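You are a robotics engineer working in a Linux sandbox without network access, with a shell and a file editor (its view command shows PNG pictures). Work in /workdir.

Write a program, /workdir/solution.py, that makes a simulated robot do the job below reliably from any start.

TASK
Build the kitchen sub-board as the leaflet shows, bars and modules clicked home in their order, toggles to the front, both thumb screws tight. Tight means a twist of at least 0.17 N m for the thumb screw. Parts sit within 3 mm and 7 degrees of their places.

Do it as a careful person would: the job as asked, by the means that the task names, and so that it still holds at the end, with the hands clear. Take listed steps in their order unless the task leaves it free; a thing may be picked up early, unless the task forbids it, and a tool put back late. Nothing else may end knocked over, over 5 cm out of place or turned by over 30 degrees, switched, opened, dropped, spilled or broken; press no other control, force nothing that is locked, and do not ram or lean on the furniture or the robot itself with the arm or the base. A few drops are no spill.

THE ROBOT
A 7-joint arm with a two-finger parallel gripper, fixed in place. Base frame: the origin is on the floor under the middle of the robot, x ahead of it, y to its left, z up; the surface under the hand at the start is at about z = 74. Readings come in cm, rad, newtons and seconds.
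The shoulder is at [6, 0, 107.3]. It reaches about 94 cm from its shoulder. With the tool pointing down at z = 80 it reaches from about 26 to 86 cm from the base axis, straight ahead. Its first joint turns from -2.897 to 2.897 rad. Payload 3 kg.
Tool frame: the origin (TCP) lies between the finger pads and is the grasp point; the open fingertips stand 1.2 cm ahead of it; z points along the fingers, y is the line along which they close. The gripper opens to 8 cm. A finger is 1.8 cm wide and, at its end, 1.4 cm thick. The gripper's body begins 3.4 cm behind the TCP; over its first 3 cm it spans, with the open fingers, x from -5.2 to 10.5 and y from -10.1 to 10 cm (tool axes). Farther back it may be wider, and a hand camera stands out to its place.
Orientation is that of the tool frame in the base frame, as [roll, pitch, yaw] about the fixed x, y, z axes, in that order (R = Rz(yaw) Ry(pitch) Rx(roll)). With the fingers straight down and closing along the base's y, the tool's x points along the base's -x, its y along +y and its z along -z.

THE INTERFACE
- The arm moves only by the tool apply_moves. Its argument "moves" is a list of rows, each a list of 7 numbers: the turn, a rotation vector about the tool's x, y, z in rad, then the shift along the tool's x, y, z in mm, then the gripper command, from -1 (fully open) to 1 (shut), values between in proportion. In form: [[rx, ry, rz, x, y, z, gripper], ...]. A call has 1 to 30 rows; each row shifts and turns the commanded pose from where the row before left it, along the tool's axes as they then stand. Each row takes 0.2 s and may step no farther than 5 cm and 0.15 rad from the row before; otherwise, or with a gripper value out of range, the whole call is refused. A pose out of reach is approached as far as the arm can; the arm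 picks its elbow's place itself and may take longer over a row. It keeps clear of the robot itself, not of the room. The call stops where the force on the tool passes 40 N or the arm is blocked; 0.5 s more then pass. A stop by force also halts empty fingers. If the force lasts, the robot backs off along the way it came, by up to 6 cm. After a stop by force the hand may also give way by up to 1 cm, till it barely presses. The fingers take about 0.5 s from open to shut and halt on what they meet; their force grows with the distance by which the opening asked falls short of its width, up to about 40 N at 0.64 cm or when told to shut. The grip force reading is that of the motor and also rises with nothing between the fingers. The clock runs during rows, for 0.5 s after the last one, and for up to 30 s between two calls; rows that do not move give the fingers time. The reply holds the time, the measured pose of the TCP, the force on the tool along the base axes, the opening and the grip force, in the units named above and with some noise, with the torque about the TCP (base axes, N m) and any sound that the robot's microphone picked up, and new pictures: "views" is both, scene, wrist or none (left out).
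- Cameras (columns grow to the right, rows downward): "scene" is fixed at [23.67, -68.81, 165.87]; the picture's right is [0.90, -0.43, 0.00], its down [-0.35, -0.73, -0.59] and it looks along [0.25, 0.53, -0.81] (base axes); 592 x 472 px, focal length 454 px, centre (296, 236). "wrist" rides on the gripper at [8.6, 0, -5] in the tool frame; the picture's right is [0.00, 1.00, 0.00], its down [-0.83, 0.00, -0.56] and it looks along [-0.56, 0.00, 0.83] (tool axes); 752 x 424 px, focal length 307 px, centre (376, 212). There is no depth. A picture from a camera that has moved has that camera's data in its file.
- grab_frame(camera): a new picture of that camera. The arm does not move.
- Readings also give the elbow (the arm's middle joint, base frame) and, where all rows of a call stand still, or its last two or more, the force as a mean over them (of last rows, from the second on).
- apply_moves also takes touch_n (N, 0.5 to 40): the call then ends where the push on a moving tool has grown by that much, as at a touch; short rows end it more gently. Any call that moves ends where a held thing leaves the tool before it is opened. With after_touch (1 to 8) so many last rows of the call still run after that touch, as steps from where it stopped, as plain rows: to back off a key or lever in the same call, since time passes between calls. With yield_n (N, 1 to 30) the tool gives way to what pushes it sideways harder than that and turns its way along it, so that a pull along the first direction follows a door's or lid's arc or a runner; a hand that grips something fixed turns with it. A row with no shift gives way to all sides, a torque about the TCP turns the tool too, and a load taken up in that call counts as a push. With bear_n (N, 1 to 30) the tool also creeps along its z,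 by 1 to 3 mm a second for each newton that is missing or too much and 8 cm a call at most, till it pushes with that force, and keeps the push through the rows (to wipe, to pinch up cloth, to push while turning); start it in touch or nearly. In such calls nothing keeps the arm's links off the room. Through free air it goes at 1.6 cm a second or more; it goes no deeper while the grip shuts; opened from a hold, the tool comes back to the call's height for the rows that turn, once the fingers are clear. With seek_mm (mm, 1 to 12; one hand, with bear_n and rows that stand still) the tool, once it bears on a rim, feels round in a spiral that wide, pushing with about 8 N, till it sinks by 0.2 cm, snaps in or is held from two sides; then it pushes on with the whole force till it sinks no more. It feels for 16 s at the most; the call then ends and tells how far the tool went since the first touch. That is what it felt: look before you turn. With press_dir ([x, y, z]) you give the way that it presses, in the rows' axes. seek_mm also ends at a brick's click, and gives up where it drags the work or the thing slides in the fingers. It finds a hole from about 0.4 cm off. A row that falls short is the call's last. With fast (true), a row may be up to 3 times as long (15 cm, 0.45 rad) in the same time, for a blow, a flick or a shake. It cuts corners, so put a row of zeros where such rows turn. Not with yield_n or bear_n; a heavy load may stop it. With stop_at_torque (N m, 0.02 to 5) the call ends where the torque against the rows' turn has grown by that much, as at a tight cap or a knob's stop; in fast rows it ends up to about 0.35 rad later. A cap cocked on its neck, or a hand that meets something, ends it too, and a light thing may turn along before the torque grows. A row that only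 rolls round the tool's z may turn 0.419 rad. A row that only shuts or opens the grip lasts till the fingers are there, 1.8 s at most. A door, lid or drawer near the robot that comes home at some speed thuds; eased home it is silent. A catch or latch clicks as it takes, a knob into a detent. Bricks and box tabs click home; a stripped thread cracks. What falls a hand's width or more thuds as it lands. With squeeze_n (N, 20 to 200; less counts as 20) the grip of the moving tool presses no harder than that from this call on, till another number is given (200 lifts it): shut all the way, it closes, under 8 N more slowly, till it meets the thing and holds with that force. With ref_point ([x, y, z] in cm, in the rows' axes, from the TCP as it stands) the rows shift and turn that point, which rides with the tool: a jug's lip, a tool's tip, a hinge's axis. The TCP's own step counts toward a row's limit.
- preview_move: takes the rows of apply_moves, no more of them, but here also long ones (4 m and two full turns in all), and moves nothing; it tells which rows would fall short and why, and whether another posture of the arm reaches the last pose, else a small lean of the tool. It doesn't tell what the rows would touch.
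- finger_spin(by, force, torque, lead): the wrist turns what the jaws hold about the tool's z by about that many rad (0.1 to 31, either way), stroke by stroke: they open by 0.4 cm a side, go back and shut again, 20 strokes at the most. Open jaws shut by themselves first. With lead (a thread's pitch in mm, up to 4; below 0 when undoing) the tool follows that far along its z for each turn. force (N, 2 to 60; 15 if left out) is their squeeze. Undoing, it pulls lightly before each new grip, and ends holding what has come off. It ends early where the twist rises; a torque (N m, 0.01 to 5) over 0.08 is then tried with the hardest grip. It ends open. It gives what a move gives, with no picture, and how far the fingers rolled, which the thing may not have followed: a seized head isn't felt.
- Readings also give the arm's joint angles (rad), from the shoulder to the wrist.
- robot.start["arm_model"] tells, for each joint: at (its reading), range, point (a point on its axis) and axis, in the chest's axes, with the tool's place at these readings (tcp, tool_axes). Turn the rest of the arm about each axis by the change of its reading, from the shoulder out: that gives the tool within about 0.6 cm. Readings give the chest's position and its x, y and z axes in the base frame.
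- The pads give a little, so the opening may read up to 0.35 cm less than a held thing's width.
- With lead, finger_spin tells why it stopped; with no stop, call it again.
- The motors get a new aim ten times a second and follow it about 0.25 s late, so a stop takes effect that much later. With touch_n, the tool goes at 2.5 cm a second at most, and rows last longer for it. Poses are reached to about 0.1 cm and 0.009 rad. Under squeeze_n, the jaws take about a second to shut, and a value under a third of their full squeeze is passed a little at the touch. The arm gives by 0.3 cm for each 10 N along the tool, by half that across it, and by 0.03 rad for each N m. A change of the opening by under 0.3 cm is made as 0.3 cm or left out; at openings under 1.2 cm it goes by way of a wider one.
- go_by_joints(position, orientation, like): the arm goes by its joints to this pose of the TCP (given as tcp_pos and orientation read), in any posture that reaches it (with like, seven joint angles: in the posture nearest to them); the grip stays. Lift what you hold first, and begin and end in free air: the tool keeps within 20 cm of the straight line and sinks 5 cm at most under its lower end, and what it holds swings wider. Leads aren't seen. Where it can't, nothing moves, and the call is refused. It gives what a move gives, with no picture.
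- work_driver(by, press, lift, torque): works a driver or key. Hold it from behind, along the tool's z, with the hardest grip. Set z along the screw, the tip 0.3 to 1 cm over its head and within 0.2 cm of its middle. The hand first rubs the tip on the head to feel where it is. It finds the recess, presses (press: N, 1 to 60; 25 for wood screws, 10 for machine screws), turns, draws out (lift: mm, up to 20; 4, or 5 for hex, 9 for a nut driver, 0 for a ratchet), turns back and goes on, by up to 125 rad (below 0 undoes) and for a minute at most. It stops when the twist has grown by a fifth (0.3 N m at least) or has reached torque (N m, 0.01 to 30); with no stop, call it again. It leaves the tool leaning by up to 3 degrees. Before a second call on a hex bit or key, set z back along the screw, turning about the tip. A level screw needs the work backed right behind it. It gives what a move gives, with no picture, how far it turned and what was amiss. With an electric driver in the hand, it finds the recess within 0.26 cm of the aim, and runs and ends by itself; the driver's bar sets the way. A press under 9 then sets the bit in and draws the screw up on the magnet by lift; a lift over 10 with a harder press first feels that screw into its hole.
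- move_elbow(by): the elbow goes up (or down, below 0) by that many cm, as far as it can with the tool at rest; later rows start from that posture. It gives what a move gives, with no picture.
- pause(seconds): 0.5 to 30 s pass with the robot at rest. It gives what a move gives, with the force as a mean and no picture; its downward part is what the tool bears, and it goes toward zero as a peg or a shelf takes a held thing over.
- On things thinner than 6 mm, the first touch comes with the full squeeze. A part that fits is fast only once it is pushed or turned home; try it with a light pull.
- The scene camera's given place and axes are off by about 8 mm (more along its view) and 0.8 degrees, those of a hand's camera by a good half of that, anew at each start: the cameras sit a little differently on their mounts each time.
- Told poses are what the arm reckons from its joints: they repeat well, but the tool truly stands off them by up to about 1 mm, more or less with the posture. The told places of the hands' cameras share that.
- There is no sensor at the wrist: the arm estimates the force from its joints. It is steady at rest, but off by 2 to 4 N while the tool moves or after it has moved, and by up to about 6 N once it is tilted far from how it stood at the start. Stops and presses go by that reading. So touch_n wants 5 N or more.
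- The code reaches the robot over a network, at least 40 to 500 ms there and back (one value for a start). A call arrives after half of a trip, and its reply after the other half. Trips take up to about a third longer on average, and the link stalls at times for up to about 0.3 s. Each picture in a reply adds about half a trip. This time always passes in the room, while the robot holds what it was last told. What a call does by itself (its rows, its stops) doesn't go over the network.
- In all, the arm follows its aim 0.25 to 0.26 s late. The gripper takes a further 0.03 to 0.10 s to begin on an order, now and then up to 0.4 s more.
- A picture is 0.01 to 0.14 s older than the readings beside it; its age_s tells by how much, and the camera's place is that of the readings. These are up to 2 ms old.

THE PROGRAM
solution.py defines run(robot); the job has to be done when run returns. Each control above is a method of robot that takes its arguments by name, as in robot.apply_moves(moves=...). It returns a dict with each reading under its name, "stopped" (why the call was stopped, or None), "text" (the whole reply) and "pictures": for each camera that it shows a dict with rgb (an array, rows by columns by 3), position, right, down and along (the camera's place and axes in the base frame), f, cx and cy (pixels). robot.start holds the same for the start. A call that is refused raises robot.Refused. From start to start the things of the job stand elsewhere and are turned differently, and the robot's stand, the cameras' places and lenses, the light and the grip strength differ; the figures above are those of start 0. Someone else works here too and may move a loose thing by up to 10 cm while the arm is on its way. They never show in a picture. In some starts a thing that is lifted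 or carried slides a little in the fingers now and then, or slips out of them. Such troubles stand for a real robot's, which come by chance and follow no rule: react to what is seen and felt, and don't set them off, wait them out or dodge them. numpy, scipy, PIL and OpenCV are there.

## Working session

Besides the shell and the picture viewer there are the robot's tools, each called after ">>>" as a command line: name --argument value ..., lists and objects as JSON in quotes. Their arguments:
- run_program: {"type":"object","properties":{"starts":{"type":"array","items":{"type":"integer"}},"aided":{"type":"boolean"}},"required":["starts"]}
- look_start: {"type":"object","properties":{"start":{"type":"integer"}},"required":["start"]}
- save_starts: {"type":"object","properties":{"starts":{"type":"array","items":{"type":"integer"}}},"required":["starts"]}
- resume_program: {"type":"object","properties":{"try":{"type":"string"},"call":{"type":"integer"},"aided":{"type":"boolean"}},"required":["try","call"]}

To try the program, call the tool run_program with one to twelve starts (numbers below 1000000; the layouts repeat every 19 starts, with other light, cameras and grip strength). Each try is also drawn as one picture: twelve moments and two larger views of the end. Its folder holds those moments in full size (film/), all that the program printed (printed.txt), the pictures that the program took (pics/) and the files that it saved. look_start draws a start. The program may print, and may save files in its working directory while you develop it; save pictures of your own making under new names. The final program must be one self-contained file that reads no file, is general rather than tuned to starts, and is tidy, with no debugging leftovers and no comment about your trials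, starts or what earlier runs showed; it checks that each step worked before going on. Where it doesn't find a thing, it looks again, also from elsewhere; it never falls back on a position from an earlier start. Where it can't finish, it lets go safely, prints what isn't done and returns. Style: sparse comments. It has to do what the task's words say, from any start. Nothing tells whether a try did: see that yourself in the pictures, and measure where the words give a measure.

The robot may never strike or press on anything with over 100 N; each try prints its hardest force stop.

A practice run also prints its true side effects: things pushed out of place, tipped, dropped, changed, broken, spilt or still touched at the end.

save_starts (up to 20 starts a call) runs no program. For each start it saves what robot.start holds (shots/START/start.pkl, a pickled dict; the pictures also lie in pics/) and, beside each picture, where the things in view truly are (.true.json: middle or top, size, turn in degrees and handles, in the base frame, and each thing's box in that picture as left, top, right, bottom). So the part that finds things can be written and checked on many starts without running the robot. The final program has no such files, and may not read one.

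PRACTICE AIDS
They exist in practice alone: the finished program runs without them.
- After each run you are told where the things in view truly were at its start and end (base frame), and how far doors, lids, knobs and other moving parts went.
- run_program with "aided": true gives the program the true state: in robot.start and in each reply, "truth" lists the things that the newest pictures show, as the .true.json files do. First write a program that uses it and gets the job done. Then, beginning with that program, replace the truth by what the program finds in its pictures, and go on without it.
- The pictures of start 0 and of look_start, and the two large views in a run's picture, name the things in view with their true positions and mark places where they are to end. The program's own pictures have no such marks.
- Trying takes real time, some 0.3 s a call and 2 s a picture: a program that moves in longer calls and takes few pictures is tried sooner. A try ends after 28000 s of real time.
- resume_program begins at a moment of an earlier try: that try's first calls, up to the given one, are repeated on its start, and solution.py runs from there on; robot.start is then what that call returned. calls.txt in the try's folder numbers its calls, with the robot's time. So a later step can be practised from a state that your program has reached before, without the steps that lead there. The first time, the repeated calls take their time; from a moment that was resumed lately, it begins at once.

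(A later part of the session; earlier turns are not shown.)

```bash
cd /workdir/dev; cat g_job.py
```

```text
# ---------------------------------------------------------------- knowing the bench

# Where the camera looks in the case's frame (x, y), from which side and how steeply (degrees), and from how far.
HIGH_VIEWS = [(0, 3, 90, 75), (20, 0, 90, 75), (38, 0, 90, 75), (27, 0, 160, 60), (0, 5, 160, 55), (-24, 5, 160, 55),
              (-44, 5, 160, 62), (-42, 2, 90, 75), (-22, 2, 90, 75), (-38, 5, 30, 80), (-24, 5, 20, 58),
              (0, 5, 20, 55), (27, 0, 20, 62), (-26, -5, -70, 65)]
AFIELD = [(0, 0), (-28, 0), (28, 0), (-48, 5), (-15, -18), (15, -18), (-15, 22), (15, 22), (-40, 22), (45, 10)]
CLOSE_VIEWS = [(0, -1, 90, 60, 22), (-3, -3, 170, 55, 24), (0, -3, 90, 85, 26), (3, -3, 10, 55, 24),
               (0, -2, 90, 42, 30)]
SURE = 0.42


class Bench:
    """The arm, what is known of the things around it, and the ways to get about and look."""

    def __init__(self, robot):
        self.arm = Arm(robot)
        self.things = []
        self.planner = Planner(self.arm.model, self.things)
        self.case = self.held = self.hold = None
        self.cruise = CRUISE
        self.hints = collections.defaultdict(list)

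    def scene(self, *apart):
        return [thing.body for thing in self.things if thing not in apart]

    def loose(self, *kinds):
        return [thing for thing in self.things if thing.kind in (kinds or LOOSE) and not thing.fitted]

    def missing(self, kind):
        return kind.count - sum(thing.kind is kind for thing in self.things)

    def move_case(self, change):
        for thing in self.things:
            if thing.fitted:
                thing.T = squared(change @ thing.T)

    # ------------------------------------------------------------ getting about

    def load(self):
        """The hand and what it holds."""
        bodies = [(finger_shape(max(self.arm.width, self.arm.asked)), np.eye(4))] + PALM
        return Blocks(bodies + ([(self.held.shape, self.hold)] if self.held else []))

    def raised(self, T, height=0.0):
        return shifted(T, Z * max(0.0, max(height, self.cruise) - self.load().heights(T).min()))

    def route(self, stops, height):
        """Poses that lead by the joints from over here to over the last stop; None if that way is not free."""
        model = self.arm.model
        here, stops = self.raised(self.arm.aim, height), [self.raised(T, height) for T in stops]
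        q, ease = model.postures(stops)
        if ease.min() < 0.03:
            return None
        q = joint_path(np.vstack([model.solve([here], [self.arm.q])[0], q]))
        path = [here] + [self.raised(T, height) for T in model.forward(q)[0][:-1]] + stops[-1:]
        room = self.load().gaps(path, self.planner.obstacles(self.held), 4).min(1)
        forearm = self.planner.forearm_room(q)
        free = room.min() > np.clip(0.6 * room[[0, -1]].min(), 0.1, 1.9) and forearm.min() > min(1, forearm[0] - 0.5)
        return path if free else None

    def way(self, goal):
        middle = between(self.arm.aim, goal, 0.5)
        inward = unit((self.arm.model.shoulder - middle[:3, 3]) * (1, 1, 0))
        routes = (self.route([shifted(middle, via * inward)] * (via > 0) + [goal], height)
                  for height, via in itertools.product((CRUISE, 14, 18, 23, 29), (0, 8, 16)))
        return next((path for path in routes if path), None)

    def cross(self, goal):
        """Goes up, across and down to a pose; False if the arm falls short."""
        arm, path = self.arm, self.way(goal)
        if not path:
            raise Trouble('there is no free way')
        for leg in (path[:1], path[1:], [goal]):
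            if any(np.abs(T - arm.aim).max() > 0.01 for T in leg) and not arm.follow(leg) and arm.stopped:
                raise Trouble('the arm was stopped on its way')
            arm.lift_elbow(8 if self.held else 3)
            if not arm.at(leg[-1], 8, 0.6):
                note('  far short', *arm.error(leg[-1]), arm.q)  # dev
                return False
        if not arm.at(goal, 0.3, 0.025):
            note('  short', *arm.error(goal), arm.q, arm.model.postures(goal)[1], 'out of reach' in arm.reply['text'])  # dev
            arm.lift_elbow(1)
            arm.aim = arm.T
            arm.follow([goal], touch_n=15)
        return arm.at(goal, 1.5, 0.1)

    def unwind(self):
        """Swings the arm up from the shoulder, and there rolls a flipped wrist back by way of a wide bend."""
        arm, model = self.arm, self.arm.model
        here = np.clip(arm.q, model.limits[:, 0] + 0.1, model.limits[:, 1] - 0.1)
        for swing in (0.35, 0.5, 0.7):
            up = here - swing * np.eye(7)[1]
            q = joint_path([here, up, [*up[:5], 0.9, up[6]], [*up[:4], 0, 0.9, up[6]]])
            path = model.forward(q)[0]
            room = self.load().gaps(path, self.planner.obstacles(self.held), 6).min(1)
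            if room[:5].min() > 0.5 and room[5:].min() > 5 and self.load().heights(path[5:]).min() > CRUISE:
                arm.follow(list(path))
                break
        note('  unwound', swing, arm.T[:3, 3], arm.q)  # dev

    def travel(self, goal):
        for attempt in range(3):
            if attempt == 2 or (attempt == 1 and abs(self.arm.q[4]) > 2.2):
                self.unwind()
            if self.cross(goal):
                return
        raise Trouble('the arm fell short')

    # ------------------------------------------------------------ looking round

    def within_reach(self, T):
        for _ in range(12):
            if self.arm.model.postures(T)[1][0] > 0.12:
                return T
            outward = (T[:3, 3] - self.arm.model.shoulder) * (1, 1, 0)
            T = shifted(T, unit(outward) * (2 if np.linalg.norm(outward) < 50 else -2))
        return None

    def glance(self, point, azimuth, elevation, distance, height=CRUISE + 1):
        """A picture of a point from that side, from farther off if need be, in a list; empty if there is no room."""
        for extra in (0, 6, 14):
            T = self.within_reach(self.raised(aim_camera(point, distance + extra, azimuth, elevation), height))
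            if T is not None and self.load().gaps(T, self.planner.obstacles(), 3).min() > 2.9 and self.way(T):
                self.travel(T)
                return [self.arm.look()]
        return []

    def tour(self, stations, skew=0):
        views = []
        for x, y, side, steep, *distance in stations:
            side, steep = heading(self.case.T[:, 0]) + np.radians(side + 15 * skew), np.radians(steep)
            if distance:
                views += self.glance(carry(self.case.T, (x, y, 2)), side, steep, distance[0])
            else:
                views += self.glance(carry(self.case.T, (x, y, 0)), side, steep, 38 / np.sin(steep), 30.3)
        return views

    def circle(self, point):
        """Pictures of a spot from all round."""
        outward, views = heading(point - self.arm.model.shoulder), []
        for side, steep in ((-125, 62), (-65, 56), (0, 62), (0, 84), (65, 56), (125, 62)):
            views += self.glance(point, outward + np.radians(side), np.radians(steep), 28)
        return views

    def find_case(self, skew):
        """Finds the case roughly: at first in the scene picture, else from high above the table."""
        arm = self.arm
        arm.follow([self.raised(arm.aim, 32)])
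        views = [] if skew else [View(arm.robot.start['pictures']['scene'], np.eye(4))]
        for azimuth in np.array([0, 0.7, 1.4, 0.35, -0.7, -1.4, -0.35]) * skew if skew else ():
            arm.follow([self.raised(aim_camera(rot(Z * azimuth) @ (62, 0, TABLE), 48, azimuth, 1.1), 32)])
            views.append(arm.look())
        guesses = Plan(views, pose((35, 10, TABLE)), (70, 85), 0.4).guesses(CASE, np.eye(4), 1)
        if not guesses:
            raise Trouble('the case is not in sight')
        T = guesses[0][1]
        self.case = Thing(CASE, refine(CASE.shape, T, views_of(views, T[:3, 3], 1), reaches=(5, 3, 2))[0])
        self.case.fitted = True
        self.things.append(self.case)

    def survey(self, skew):
        """Finds the case, the leaflet and the parts, and the hand camera's true place on the way."""
        arm = self.arm
        self.find_case(skew)
        case, high = self.case, self.tour(HIGH_VIEWS, skew)
        far = views_of(high, case.T[:3, 3], 5)
        guesses = Plan(far, case.T, (22, 18), 0.3).guesses(CASE, np.eye(4), 1)
        case.T = calibrate(guesses[0][1] if guesses else case.T, far, arm.mount, (10, 7, 4, 2))[0]
        leaflet, support = find_leaflet(case.T, high)
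        if support < 0.4:
            raise Trouble('the leaflet is not in sight')
        self.things.append(Thing(LEAFLET, leaflet))
        close = self.tour(CLOSE_VIEWS, skew)
        case.T = calibrate(case.T, far + close, arm.mount, (5, 3, 1.5))[0]
        align_pads(high, arm.mount)
        case.T, support = calibrate(case.T, far + close, arm.mount, (3, 1.5), 1e-4)
        note('case', support, case.T[:3, 3], arm.mount[:3, 3], len(high), len(close))  # dev
        if support < 0.45:
            raise Trouble('the case could not be measured')
        for view in high + close:
            view.hide_fingers(0.15)
        plan = self.whole_plan(high + close)
        self.planner.spots = plan.spots()
        self.look_for(plan)
        self.find_block(plan.views)
        note('found', len(self.things), np.array([t.merit for t in self.things]))  # dev

    def whole_plan(self, views):
        return Plan(views, self.case.T @ pose((-5, 3, 0)), (70, 36), 0.2)

    def look_for(self, plan):
        """Looks for the missing parts on the table."""
        off = ~ndimage.binary_dilation(plan.table(), iterations=8)
        for kind in filter(self.missing, LOOSE):
            for merit, T in search(kind, plan, self.scene(), self.missing(kind), off):
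                self.add(kind, T, merit, plan.views)

    def find_block(self, views):
        screws = [t for t in self.loose(SCREW) if len(views_of(views, t.middle, 3)) == 3]
        T, merit = block_under([t.T for t in screws if t.shape.lowest(t.T) > TABLE + 0.4], views, self.scene())
        for screw in screws:
            if T is None or merit < 0.3:
                merit, T = search_anyhow(BLOCK, views_of(views, screw.middle, 6), self.scene(), screw.middle, 16)
        if T is not None and merit >= 0.3:
            self.add(BLOCK, T, merit, views)

    def add(self, kind, T, merit, views):
        if kind.alike is not None:
            T = facing(kind, T, views, self.scene())[0]
        self.things.append(Thing(kind, T, merit))
        if len(views) < 10 or kind is BLOCK: note('add', kind.name, merit, self.things[-1].middle, T[2, :3])  # dev

    def forget(self, thing):
        """Drops a thing from what is known, and keeps its pose as a hint for the next search."""
        self.things.remove(thing)
        self.hints[thing.kind].append(thing.T)
        thing.fitted = False

    def review(self, views, point=None):
        """Checks the loose things around a point (or all) against the pictures, and looks for the missing ones there.
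        Gives the finds that are too doubtful to be taken for true."""
        for thing in self.loose(*LOOSE, BLOCK):
            close = point is None or np.linalg.norm(thing.middle - point) < 16 + thing.shape.radius / 2
            if close and len(views_of(views, thing.middle, 3)) == 3:
                merit, T = appraise(thing.kind, thing.T, views, self.scene(thing))
                if merit > max(0.27, 0.7 * thing.merit):
                    thing.T = T
                else:
                    note('doubt', thing.kind.name, merit, thing.merit)  # dev
                    self.forget(thing)
        known = list(self.things)
        plan = self.whole_plan(views) if point is None else Plan(views, pose((*point[:2], TABLE)), (26, 26), 0.2)
        self.look_for(plan)
        doubtful = [thing for thing in self.loose() if thing not in known and thing.merit < 0.55]
        self.things[:] = [thing for thing in self.things if thing not in doubtful]
        for kind in LOOSE if point is not None else ():
            for _ in range(self.missing(kind)):
                starts = self.hints[kind][-3:] + [thing.T for thing in doubtful if thing.kind is kind]
                merit, T = search_anyhow(kind, views, self.scene(), point, starts=starts)
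                if merit > SURE:
                    self.add(kind, T, merit, views)
                elif merit > 0.28:
                    doubtful.append(Thing(kind, T, merit))
        if self.missing(BLOCK):
            self.find_block(views)
        return doubtful

    def take_stock(self, point):
        """Finds out how things lie around a point, and looks farther afield while any are missing."""
        def remoteness(spot):
            return np.linalg.norm(spot - point)

        spots = [np.array([*point[:2], TABLE + 2]), None]
        spots += sorted((carry(self.case.T, (x, y, 2)) for x, y in AFIELD), key=remoteness)
        # What is unaccounted for may stand on top of other things.
        self.cruise, doubtful, followed = CRUISE + 7.5, [], []
        while spots:
            spot = spots.pop(0)
            views = self.tour(HIGH_VIEWS) if spot is None else self.circle(spot)
            stock_dump(self, views, point if spot is None else spot)  # dev
            doubtful += self.review(views, spot) if len(views) > 2 else []
            if not any(map(self.missing, LOOSE)):
                break
            followed += [spot] * (spot is not None)
            leads = [thing for thing in doubtful if self.missing(thing.kind) and thing.merit > 0.36
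                     and all(np.linalg.norm(thing.middle - other) > 9 for other in followed)]
            spots[:0] = [max(leads, key=lambda thing: thing.merit).middle] if leads else []
        for thing in sorted(doubtful, key=lambda thing: -thing.merit):
            tried = sum(near(thing.kind, thing.T, T, 1.5, 0.5) for T in self.hints[thing.kind])
            if self.missing(thing.kind) and tried < 2 and not overlaps(*thing.body, [t.body for t in self.loose()]):
                note('add doubtful', thing.kind.name, thing.merit, thing.middle)  # dev
                self.things.append(thing)
        self.cruise = CRUISE

    def inspect(self):
        """Checks from several sides that all fitted parts are still in their places."""
        views = self.tour(CLOSE_VIEWS)
        stock_dump(self, views, self.case.middle)  # dev
        for thing in [t for t in self.things if t.fitted and t is not self.case]:
            others = self.scene(thing)
            merit, T = appraise(thing.kind, thing.T, views, others, SNUG)
            note('  inspect', thing.kind.name, merit, 10 * (inv(thing.T) @ T)[:3, 3])  # dev
            if merit < 0.2 or not near(thing.kind, T, thing.T, 0.28, 0.1):
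                better, T = search_anyhow(thing.kind, views, others, thing.middle, 12, [thing.T])
                if merit < 0.06 or (better > merit + 0.15 and not near(thing.kind, T, thing.T, 0.28, 0.1)):
                    self.forget(thing)
                    self.take_stock(thing.middle)
                    return False
        return True
```

```bash
cd /workdir/dev; cat h_work.py i_main.py
```

```text
# ---------------------------------------------------------------- the work

TWIST = 0.28
PATIENCE = 30


class Job(Bench):
    def __init__(self, robot):
        super().__init__(robot)
        self.steps = leaflet_steps()
        self.move = self.spot = None
        self.fresh = self.inspected = False
        self.mishaps = Trouble, robot.Refused, ValueError, cv2.error

    # ------------------------------------------------------------ taking and setting down

    def refit(self, thing, T, views, rise=1e-5):
        others = self.scene(thing)
        T, support = refine(thing.shape, T, views, others, (6, 3, 2, 1.5), (1, 1, rise, 1e-6, 1e-6, 0.3))
        return support * agreement(thing.shape, T, views, others), T

    def relook(self, thing, views):
        """Fits a thing anew where it is thought to be; gives the merit."""
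        merit, T = self.refit(thing, thing.T, views)
        if merit < 0.75 * thing.merit:
            starts = [shifted(thing.T, rot(Z * turn) @ X * 0.7) for turn in np.arange(6) * np.pi / 3]
            merit, T = max([(merit, T)] + [self.refit(thing, start, views) for start in starts],
                           key=lambda fit: fit[0] + 0.05 * (fit[1] is T))
        note('  relook %.2f/%.2f' % (merit, thing.merit), 10 * (T - thing.T)[:3, 3], np.degrees(angle_between(T, thing.T)))  # dev
        if merit > max(0.2, 0.55 * thing.merit):
            thing.T = T
        elif not self.fresh or (merit < 0.12 and agreement(*thing.body, views, self.scene(thing), unseen=2) < 2):
            keep('lost', views[-1], [thing.body])  # dev
            self.forget(thing)
            raise Trouble('the %s is not where it was' % thing.kind.name)
        return merit

    def check_neighbours(self, thing, view):
        for other in self.loose():
            seen = sample(view.clear, view.project(carry(other.T, other.shape.corners))).mean() > 0.6
            if other is not thing and seen and np.linalg.norm(other.middle - thing.middle) < 16 + other.shape.radius:
                if agreement(other.shape, other.T, [view], self.scene(other), unseen=1.0) < 0.3:
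                    keep('neighbour', view, [other.body])  # dev
                    self.spot = other.middle
                    raise Trouble('the %s has been moved' % other.kind.name)

    def learn_facing(self, thing):
        """Looks at the two sides of a thing of which only one bears a mark."""
        mark = thing.T[:3, 2 if thing.kind is CARTRIDGE else 1] * (1 if thing.kind is CARTRIDGE else -1)
        outward = heading(thing.middle - self.arm.model.shoulder)
        sides = [heading(-mark), heading(mark)] if abs(mark[2]) < 0.8 else [outward, outward + 1]
        views = []
        for side in sides:
            views += self.glance(thing.middle, side, 0.85 if abs(mark[2]) < 0.8 else 1.2, 21)
            if views:
                self.relook(thing, views)
                thing.T, vote = facing(thing.kind, thing.T, views, self.scene(thing))
                note('  facing', vote, thing.T[:3, 1:3].T.ravel())  # dev
                keep('facing', views[-1], [thing.body])  # dev
                thing.facing_known = vote > 0.2
                if thing.facing_known:
                    break

    def lower(self, goal, slack=0.3):
        """Goes straight down to a pose, feeling for anything in the way."""
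        arm = self.arm
        above = shifted(goal, Z * (arm.T - goal)[2, 3])
        if self.planner.forearm_room(arm.model.solve([goal], [arm.q])[0])[0] < 0:
            raise Trouble('the forearm would not keep clear')
        arm.settle(above, 0.1)
        arm.nudge((goal - above)[:3, 3], step=0.5, touch_n=8)
        if (arm.T - goal)[2, 3] > slack:
            note('  blocked', arm.T[:3, 3] - goal[:3, 3], arm.force, arm.stopped[:60])  # dev
            raise Trouble('something is in the way')

    def rise(self):
        self.arm.follow([self.raised(self.arm.aim)], step=1.5, touch_n=15)

    def take(self, move):
        arm, thing = self.arm, move.thing
        thing.T, self.spot, self.move = move.source, thing.middle, move
        self.planner.failed.append(thing.T @ move.grip)
        arm.asked = 8
        self.travel(self.raised(shifted(thing.T @ move.grip, 3 * Z)))
        views = [arm.look()]
        first = self.relook(thing, views)
        if not self.fresh:
            self.check_neighbours(thing, views[0])
        arm.asked = move.opening
        arm.follow([self.raised(shifted(thing.T @ move.grip, 3 * Z))])
        self.lower(thing.T @ move.grip)
        views.append(arm.look())
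        merit, T = self.refit(thing, thing.T, views, 0.1)
        note('  second %.2f' % merit, 10 * (T - thing.T)[:3, 3], np.degrees(angle_between(T, thing.T)))  # dev
        if merit > 0.45 * first and near(thing.kind, T, thing.T, 0.4, 0.15):
            thing.T = T
        elif first > 0.35 and merit < 0.3 * first:
            self.forget(thing)
            raise Trouble('the %s is not between the fingers' % thing.kind.name)
        keep('grasp', views[-1], [thing.body])  # dev
        grasp = thing.T @ move.grip
        arm.settle(shifted(grasp, Z * max(0, SKIM - table_room(grasp, move.width)[0])), 0.04 if move.rough else 0.08)
        if move.rough:
            arm.jaws(0, squeeze_n=20)
            move.width = arm.width
        arm.jaws(move.width - 0.5, squeeze_n=200)
        off = inv(arm.T) @ thing.T @ move.grip
        note('  width', arm.width, arm.reply['finger_force'], 'off', 10 * off[:3, 3], np.degrees(rotvec(off[:3, :3])))  # dev
        if abs(arm.width - move.width) < 0.3 and arm.width > 0.25:
            self.held, self.hold = thing, pose(off[:3, 3] * (1, 0, 1), rot(rotvec(off[:3, :3]) * Y)) @ inv(move.grip)
            arm.least = max(arm.width - 0.38, 0.12)
            if arm.nudge(Z * 2, step=1, touch_n=20):
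                self.planner.failed.pop()
                return
            note('  caught', arm.force, arm.T[:3, 3] - grasp[:3, 3], arm.stopped)  # dev
        self.held, arm.least = None, 0.0
        arm.jaws(move.opening)
        self.forget(thing)
        raise Trouble('the %s does not come with the fingers' % thing.kind.name)

    def in_hand(self):
        """Measures how the thing sits between the fingers, where it may have slid; gives the picture."""
        arm, thing = self.arm, self.held
        view, others = arm.look(), self.scene(thing)
        spread = (0.15, 0.04, 0.1, 0.02 if thing.kind is COVER else 0.004, 0.08, 0.004)
        down = unit(Z - 3 * arm.T[2, :3] * (1, 0, 1))

        def fit(slide=0.0, turn=0.0):
            start = arm.T @ turned(shifted(self.hold, slide * down), Y * turn, Z * min(slide, 0.8))
            T, support = refine(thing.shape, start, [view], others, (8, 4, 2, 1.5), spread, arm.T)
            return support * agreement(thing.shape, T, [view], others), T

        merit, T = fit()
        first = merit  # dev
        for enough, least, slides, turns in ((0.5, 0, 4, 1), (0.3, 0.4, 7, 4)):
            if merit < enough:
                starts = itertools.product(0.35 * np.arange(slides), 0.15 * np.arange(-turns, turns + 1))
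                slid = max(itertools.starmap(fit, starts), key=lambda f: f[0])
                merit, T = slid if slid[0] > max(least, merit + 0.1) else (merit, T)
        change = inv(arm.T) @ T @ inv(self.hold)
        note('  in hand', first, merit, 10 * change[:3, 3], np.degrees(rotvec(change[:3, :3])))  # dev
        keep('hand', view, [(thing.shape, T), self.case.body, (thing.shape, arm.T @ self.hold)])  # dev
        # A grommet shows too little to better the first measure, unless it has slid.
        if merit > 0.22 and (thing.kind is not GROMMET or np.linalg.norm(change[:3, 3]) > 0.2):
            self.hold = squared(inv(arm.T) @ T)
        return view

    def release(self, opening):
        arm, thing = self.arm, self.held
        thing.T, self.held, arm.least = arm.T @ self.hold, None, 0.0
        arm.jaws(opening)

    def put_down(self):
        """Sets the held thing on a free spot; False if it has to be looked for there."""
        arm, thing, move, planner = self.arm, self.held, self.move, self.planner
        goal = planner.resting_place(move, self.hold)
        if goal is None:
            raise Trouble('there is no room to set the %s down' % thing.kind.name)
        spots, middle = planner.spots, carry(goal, thing.shape.middle)
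        planner.spots = spots[np.linalg.norm(spots[:, :2] - middle[:2], axis=1) > 5]
        self.travel(self.raised(goal @ inv(self.hold)))
        if not move.rough:
            self.in_hand()
        tool = goal @ inv(self.hold)
        floor = shifted(tool, Z * max(-0.3, SKIM - table_room(tool, move.width)[0] - 0.1))
        arm.follow([self.raised(tool)])
        self.lower(shifted(tool, Z * (1.5 if move.rough else 0.8)), 1.0 if move.rough else 2.0)
        if not arm.stopped:
            arm.settle(shifted(tool, Z * (arm.T - tool)[2, 3]), 0.06)
            arm.nudge(Z * (floor - arm.T)[2, 3], step=0.12, touch_n=6)
        note('  down', 10 * (arm.T - tool)[:3, 3], arm.force, bool(arm.stopped), goal[:3, 3], goal[2, :3])  # dev
        sure = (arm.T - tool)[2, 3] < 0.6 and not move.rough and thing.kind is not SCREW
        self.release(move.width + 1.2)
        planner.spots, thing.T = spots, shifted(goal, Z * (TABLE - thing.shape.lowest(goal)))
        planner.used[thing.kind].append(middle)
        arm.nudge(Z * 3, step=1)
        if not sure:
            self.forget(thing)
            arm.asked = 8
            self.take_stock(middle)

    def drag(self, thing, tool, by, on_top):
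        """Slides a thing along, before the shut fingertips or under them."""
        arm, grip = self.arm, inv(thing.T) @ tool
        note('== drag', thing.kind.name, carry(inv(self.case.T), thing.middle), (inv(self.case.T) @ thing.T)[:3, 0], carry(inv(self.case.T), tool[:3, 3]), by @ self.case.T[:3, :3], on_top)  # dev
        self.planner.failed.append(tool)
        arm.asked = 8
        self.travel(self.raised(tool))
        self.relook(thing, [arm.look()])
        arm.jaws(0)
        tool = shifted(thing.T @ grip, Z * 0.8 * on_top)
        self.lower(tool, 0.6 if on_top else 0.3)
        arm.settle(tool, 0.06)
        legs = int(np.linalg.norm(by) / 1.5) + 1
        for _ in range(legs):
            if on_top and arm.force[2] < 5:
                arm.nudge(Z * max(-1.6, TABLE + 1.5 - arm.T[2, 3]), step=0.15, touch_n=5)
                arm.nudge(-Z * GIVE * 8)
            note('    leg', (arm.T - tool)[:3, 3] @ self.case.T[:3, :3], arm.force @ self.case.T[:3, :3])  # dev
            if not arm.nudge(by / legs, step=0.25, touch_n=15):
                break
        if not on_top:
            arm.nudge(-0.3 * unit(by))
        note('  dragged', (arm.T - tool)[:3, 3] @ self.case.T[:3, :3], arm.force, arm.stopped[:70])  # dev
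        self.rise()
        thing.T, arm.asked = shifted(thing.T, by), 8
        self.forget(thing)
        self.take_stock(thing.middle)

    # ------------------------------------------------------------ fitting

    def check_case(self, view):
        """Corrects the case's pose by a picture taken right over the place of work."""
        case = next((thing for thing in self.things if thing.fitted and thing.kind is COVER), self.case)
        others = self.scene(case, self.held) + [(self.held.shape, self.arm.T @ self.hold)]
        T, support = refine(case.shape, case.T, [view], others, (3, 2, 1.5), (0.1, 0.1, 0.05, 1e-4, 1e-4, 0.002))
        note('  case', support, 10 * (T - case.T)[:3, 3] @ T[:3, :3])  # dev
        if support > 0.25 and self.held.kind is not COVER:
            self.move_case(T @ inv(case.T))

    def insert(self, step):
        arm, thing, move, fit = self.arm, self.held, self.move, FITS[step.kind]

        def tool(height=0.0, aside=0.0):
            return self.case.T @ shifted(step.place, (aside, 0, height)) @ inv(self.hold)

        def height():
            return (arm.T - tool())[2, 3]

        def measure():
            view, slide = self.in_hand(), self.hold @ move.grip
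            room = self.planner.gaps(tool()[None], move.width, move.width, self.planner.obstacles(thing)).min()
            if room < -0.15 or np.linalg.norm(slide[:3, 3]) > 1.2 or angle_between(slide, np.eye(4)) > 0.3:
                raise Trouble('the %s has slid in the fingers' % thing.kind.name)
            return view

        def where(what):  # dev
            note('  ' + what, 10 * (inv(self.case.T @ step.place) @ arm.T @ self.hold)[:3, 3], 'F', arm.force @ self.case.T[:3, :3], arm.stopped[15:60])  # dev

        self.spot = tool()[:3, 3]
        self.travel(self.raised(tool(0, fit.aside)))
        measure()
        arm.follow([self.raised(tool(0, fit.aside))])
        self.lower(tool(fit.entry + 0.45, fit.aside), 0.8)
        for _ in range(3):
            if arm.stopped:
                arm.nudge(Z * max(0.3, fit.entry + 0.45 - height()), step=0.4)
            self.check_case(measure())
            arm.settle(tool(fit.entry + 0.35))
            where('over')  # dev
            clicks, arm.asked = arm.clicks, 0 if fit.force > 10 else arm.asked
            arm.nudge(-Z * (fit.entry + 0.6), step=0.15, touch_n=min(10, fit.force))
            where('touch')  # dev
            if thing.kind is SCREW and height() < 0.1:
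                raise Trouble('the thumb screw does not meet its thread')
            if height() > fit.inside:
                arm.bear(min(fit.force, 15), 2, seek_mm=3)
                where('seek')  # dev
            if height() < fit.inside:
                break
            arm.nudge(Z * (fit.entry + 0.6 - height()), step=0.4)
        else:
            raise Trouble('the %s does not go in' % thing.kind.name)
        if fit.force > 10:
            arm.bear(fit.force)
            where('press')  # dev
            arm.nudge(Z * GIVE * fit.force)
        step.felt_home = arm.clicks > clicks if fit.clicks else abs(height()) < 0.2
        self.release(move.width + (1.2 if thing.kind is SCREW else RELEASE))
        self.finish(step, thing)

    def finish(self, step, thing):
        """Presses or screws home a thing that sits in its place, and checks it."""
        thing.T = self.case.T @ step.place
        self.spot, step.presses = thing.middle, step.presses + 1
        self.forget(thing)
        if thing.kind is SCREW:
            step.felt_home = self.tighten(thing)
        self.rise()
        if FITS[thing.kind].spot and not step.felt_home:
            step.felt_home = self.press(thing)
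        view, others = self.arm.look(), self.scene()
        T, support = refine(thing.shape, thing.T, [view], others, (6, 3, 2, 1.5), SNUG)
        merit = support * agreement(thing.shape, T, [view], others)
        note('  after', merit, 10 * (inv(thing.T) @ T)[:3, 3], 'home', step.felt_home)  # dev
        keep('after', view, [thing.body, self.case.body])  # dev
        if not step.felt_home or merit < 0.22 or not near(thing.kind, T, thing.T, 0.28, 0.1):
            raise Trouble('the %s is not home' % thing.kind.name)
        self.things.append(thing)
        step.thing, thing.fitted = thing, True

    def upright_pose(self, point, opening, turns):
        """The handiest pose with the fingers down at a point."""
        poses = np.array([pose(point, rot(Z * turn) @ DOWN) for turn in heading(self.case.T[:, 0]) + turns])
        room = self.planner.gaps(poses, opening, opening, self.planner.obstacles()).min(1)
        cost = self.planner.reach_cost(poses) - 5 * np.minimum(room, 0.4)
        return poses[np.argmin(cost + [0.2 * angle_between(T, self.arm.T) for T in poses])]

    def press(self, thing):
        """Pushes a part with the shut fingertips; tells whether it clicked or stands as low as it should."""
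        arm, clicks, fit = self.arm, self.arm.clicks, FITS[thing.kind]
        T = self.upright_pose(carry(thing.T, fit.spot) + 1.2 * Z, 0, np.arange(4) * np.pi / 2)
        arm.asked = 0
        self.travel(self.raised(T))
        self.lower(shifted(T, Z * 0.8), 0.6)
        arm.settle(shifted(T, Z * (arm.T - T)[2, 3]), 0.06)
        arm.nudge(-Z * 1.1, step=0.15, touch_n=8)
        for force in (27, 30) if fit.clicks else (15,):
            if arm.clicks == clicks and (arm.T - T)[2, 3] > -0.25:
                arm.bear(force)
                note('  tip', force, 10 * (inv(T) @ arm.T)[:3, 3] * (1, 1, -1), arm.force)  # dev
        high = (arm.T - T)[2, 3]
        arm.nudge(Z * 1.5, step=0.5)
        self.rise()
        if thing.kind is GROMMET and 0.25 < high < 0.6:
            # Its groove is open on three sides only, so upside down it stands proud.
            flipped = turned(thing.T, np.pi * thing.T[:3, 1], thing.middle)
            self.things.append(Thing(GROMMET, shifted(flipped, Z * high), 0.3))
            raise Trouble('the grommet is upside down')
        return arm.clicks > clicks or -0.18 < high < (0.08 if fit.clicks else 0.18)

    def tighten(self, screw):
        arm = self.arm
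        point = carry(screw.T, (0, 0, 3.25))
        if tilts(arm.T[None])[0] > 0.04 or np.linalg.norm(arm.T[:3, 3] - point) > 0.35 or arm.width < 3:
            T = self.upright_pose(point, 3.7, np.arange(8) * np.pi / 4)
            if np.linalg.norm(arm.T[:3, 3] - point) < 3:
                self.rise()
            arm.asked = 3.7
            self.travel(self.raised(T))
            self.lower(T)
            arm.settle(T, 0.05)
        for _ in range(6):
            rolled = arm.spin(by=31, force=15, torque=TWIST, lead=0.7)
            note('  spin', rolled, 10 * (arm.T[:3, 3] - point), arm.stopped)  # dev
            if 'nothing' in arm.stopped or arm.T[2, 3] < point[2] - 1.2:
                break
            if arm.stopped:
                rolled = arm.spin(by=2, force=40, torque=TWIST)
                note('  check', rolled, arm.stopped)  # dev
                if 'twist' in arm.stopped and rolled < 0.3:
                    return True
        return False

    # ------------------------------------------------------------ the whole job

    def in_case(self, thing):
        return (np.abs(carry(inv(self.case.T), thing.middle)[:2]) < (14.5, 9.3)).all()

    def sits(self, thing, goal, height):
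        off = carry(thing.T - goal, thing.shape.middle)
        return np.linalg.norm(off[:2]) < 0.3 and off[2] < height and near(thing.kind, thing.T, goal, 9, 0.3)

    def advance(self, step):
        """Makes one move towards filling a place."""
        kind, goal = step.kind, self.case.T @ step.place
        things = sorted(self.loose(kind), key=lambda thing: (
            not self.in_case(thing), thing.T[2, 2] < 0.9, np.linalg.norm(thing.middle - goal[:3, 3])))
        for thing in things:
            if step.presses and kind.alike is not None and not thing.facing_known:
                thing.T = min(thing.T, thing.T @ kind.alike, key=lambda T: angle_between(T, goal))
            if step.felt_home and self.sits(thing, goal, 0.22):
                step.thing, thing.T, thing.fitted = thing, goal, True
                return
            if step.presses < 2 and self.sits(thing, goal, FITS[kind].inside + 0.1):
                step.felt_home, self.arm.asked = False, 8
                return self.finish(step, thing)
        step.felt_home, step.presses = False, 0
        strays = [thing for thing in self.loose() if self.in_case(thing) and thing.kind is not kind]
        things = strays or [thing for thing in things if self.in_case(thing)] or things
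        if not things:
            step.moves += PATIENCE // 4
            raise Trouble('the %s is not in sight' % kind.name)
        self.spot = things[0].middle
        if not things[0].facing_known:
            self.learn_facing(things[0])
        direct = (self.planner.direct(thing, goal) for thing in things if thing.facing_known and not strays)
        move = next(filter(None, itertools.chain(direct, map(self.planner.aside, things))), None)
        if move:
            note('==', move.thing.kind.name, 'final' if move.final else 'rough' if move.rough else 'aside', move.grip[:3, 3], move.width, np.degrees(tilts(np.array([move.source @ move.grip]))), move.thing.middle, 't=%.0f' % self.arm.reply['time_s'])  # dev
            self.take(move)
            return self.insert(step) if move.final else self.put_down()
        slide = self.planner.drag(things[0])
        if not slide:
            self.forget(things[0])
            raise Trouble('the %s cannot be taken' % things[0].kind.name)
        return self.drag(things[0], *slide)

    def free_hand(self):
        arm = self.arm
        if self.held and not arm.least:
            self.held.T = arm.T @ self.hold
            self.spot = self.held.middle
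            self.forget(self.held)
            self.held = None
        self.rise()
        if self.held:
            self.put_down()

    def prepare(self):
        """Surveys the bench, from other places if the first go fails."""
        for skew in (0, 1, -1):
            try:
                return self.survey(skew)
            except self.mishaps as trouble:
                note('TROUBLE', traceback.format_exc())  # dev
                self.things.clear()
                self.arm.mount[:] = np.eye(4)
                if skew < 0:
                    raise trouble

    def build(self):
        """Works through the steps. After any trouble it frees the hand and looks how things lie."""
        troubled, self.spot = any(map(self.missing, LOOSE)), self.case.middle
        while not all(step.done for step in self.steps):
            step = next(step for step in self.steps if not step.done)
            step.moves += 1
            try:
                self.fresh = troubled
                if troubled:
                    self.free_hand()
                    self.arm.asked, troubled = 8, False
                    self.take_stock(self.spot)
                if step.kind is COVER and not self.inspected:
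                    self.inspected = self.inspect()
                else:
                    self.advance(step)
            except self.mishaps as trouble:
                note('TROUBLE', trouble if isinstance(trouble, Trouble) else traceback.format_exc(), self.arm.T[:3, 3], 't=%.0f' % self.arm.reply['time_s'])  # dev
                troubled = True
                step.moves += 1
                if step.moves > PATIENCE:
                    raise trouble
                print('Looking again (%s): %s.' % (step.kind.name, trouble))
            if step.moves > PATIENCE and not step.done:
                raise Trouble('the %s could not be brought to its place' % step.kind.name)

    def retire(self):
        """Sets down what it may hold and lifts the hand clear."""
        arm = self.arm
        with contextlib.suppress(*self.mishaps):
            if self.held:
                self.free_hand()
        with contextlib.suppress(*self.mishaps):
            if self.held:
                arm.nudge(Z * (TABLE + 1.5 - arm.T[2, 3]), step=0.4, touch_n=6)
                self.release(arm.width + 1.2)
        arm.follow([self.raised(arm.aim, 20)], touch_n=15)


def run(robot):
    job = Job(robot)
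    try:
        job.prepare()
        job.build()
    except job.mishaps as trouble:
        print('Stopped: %s.' % trouble)
    job.retire()
    left = [step.kind.name for step in job.steps if not step.done]
    print('Not done: %s.' % ', '.join(left) if left else 'The sub-board is built.')
```

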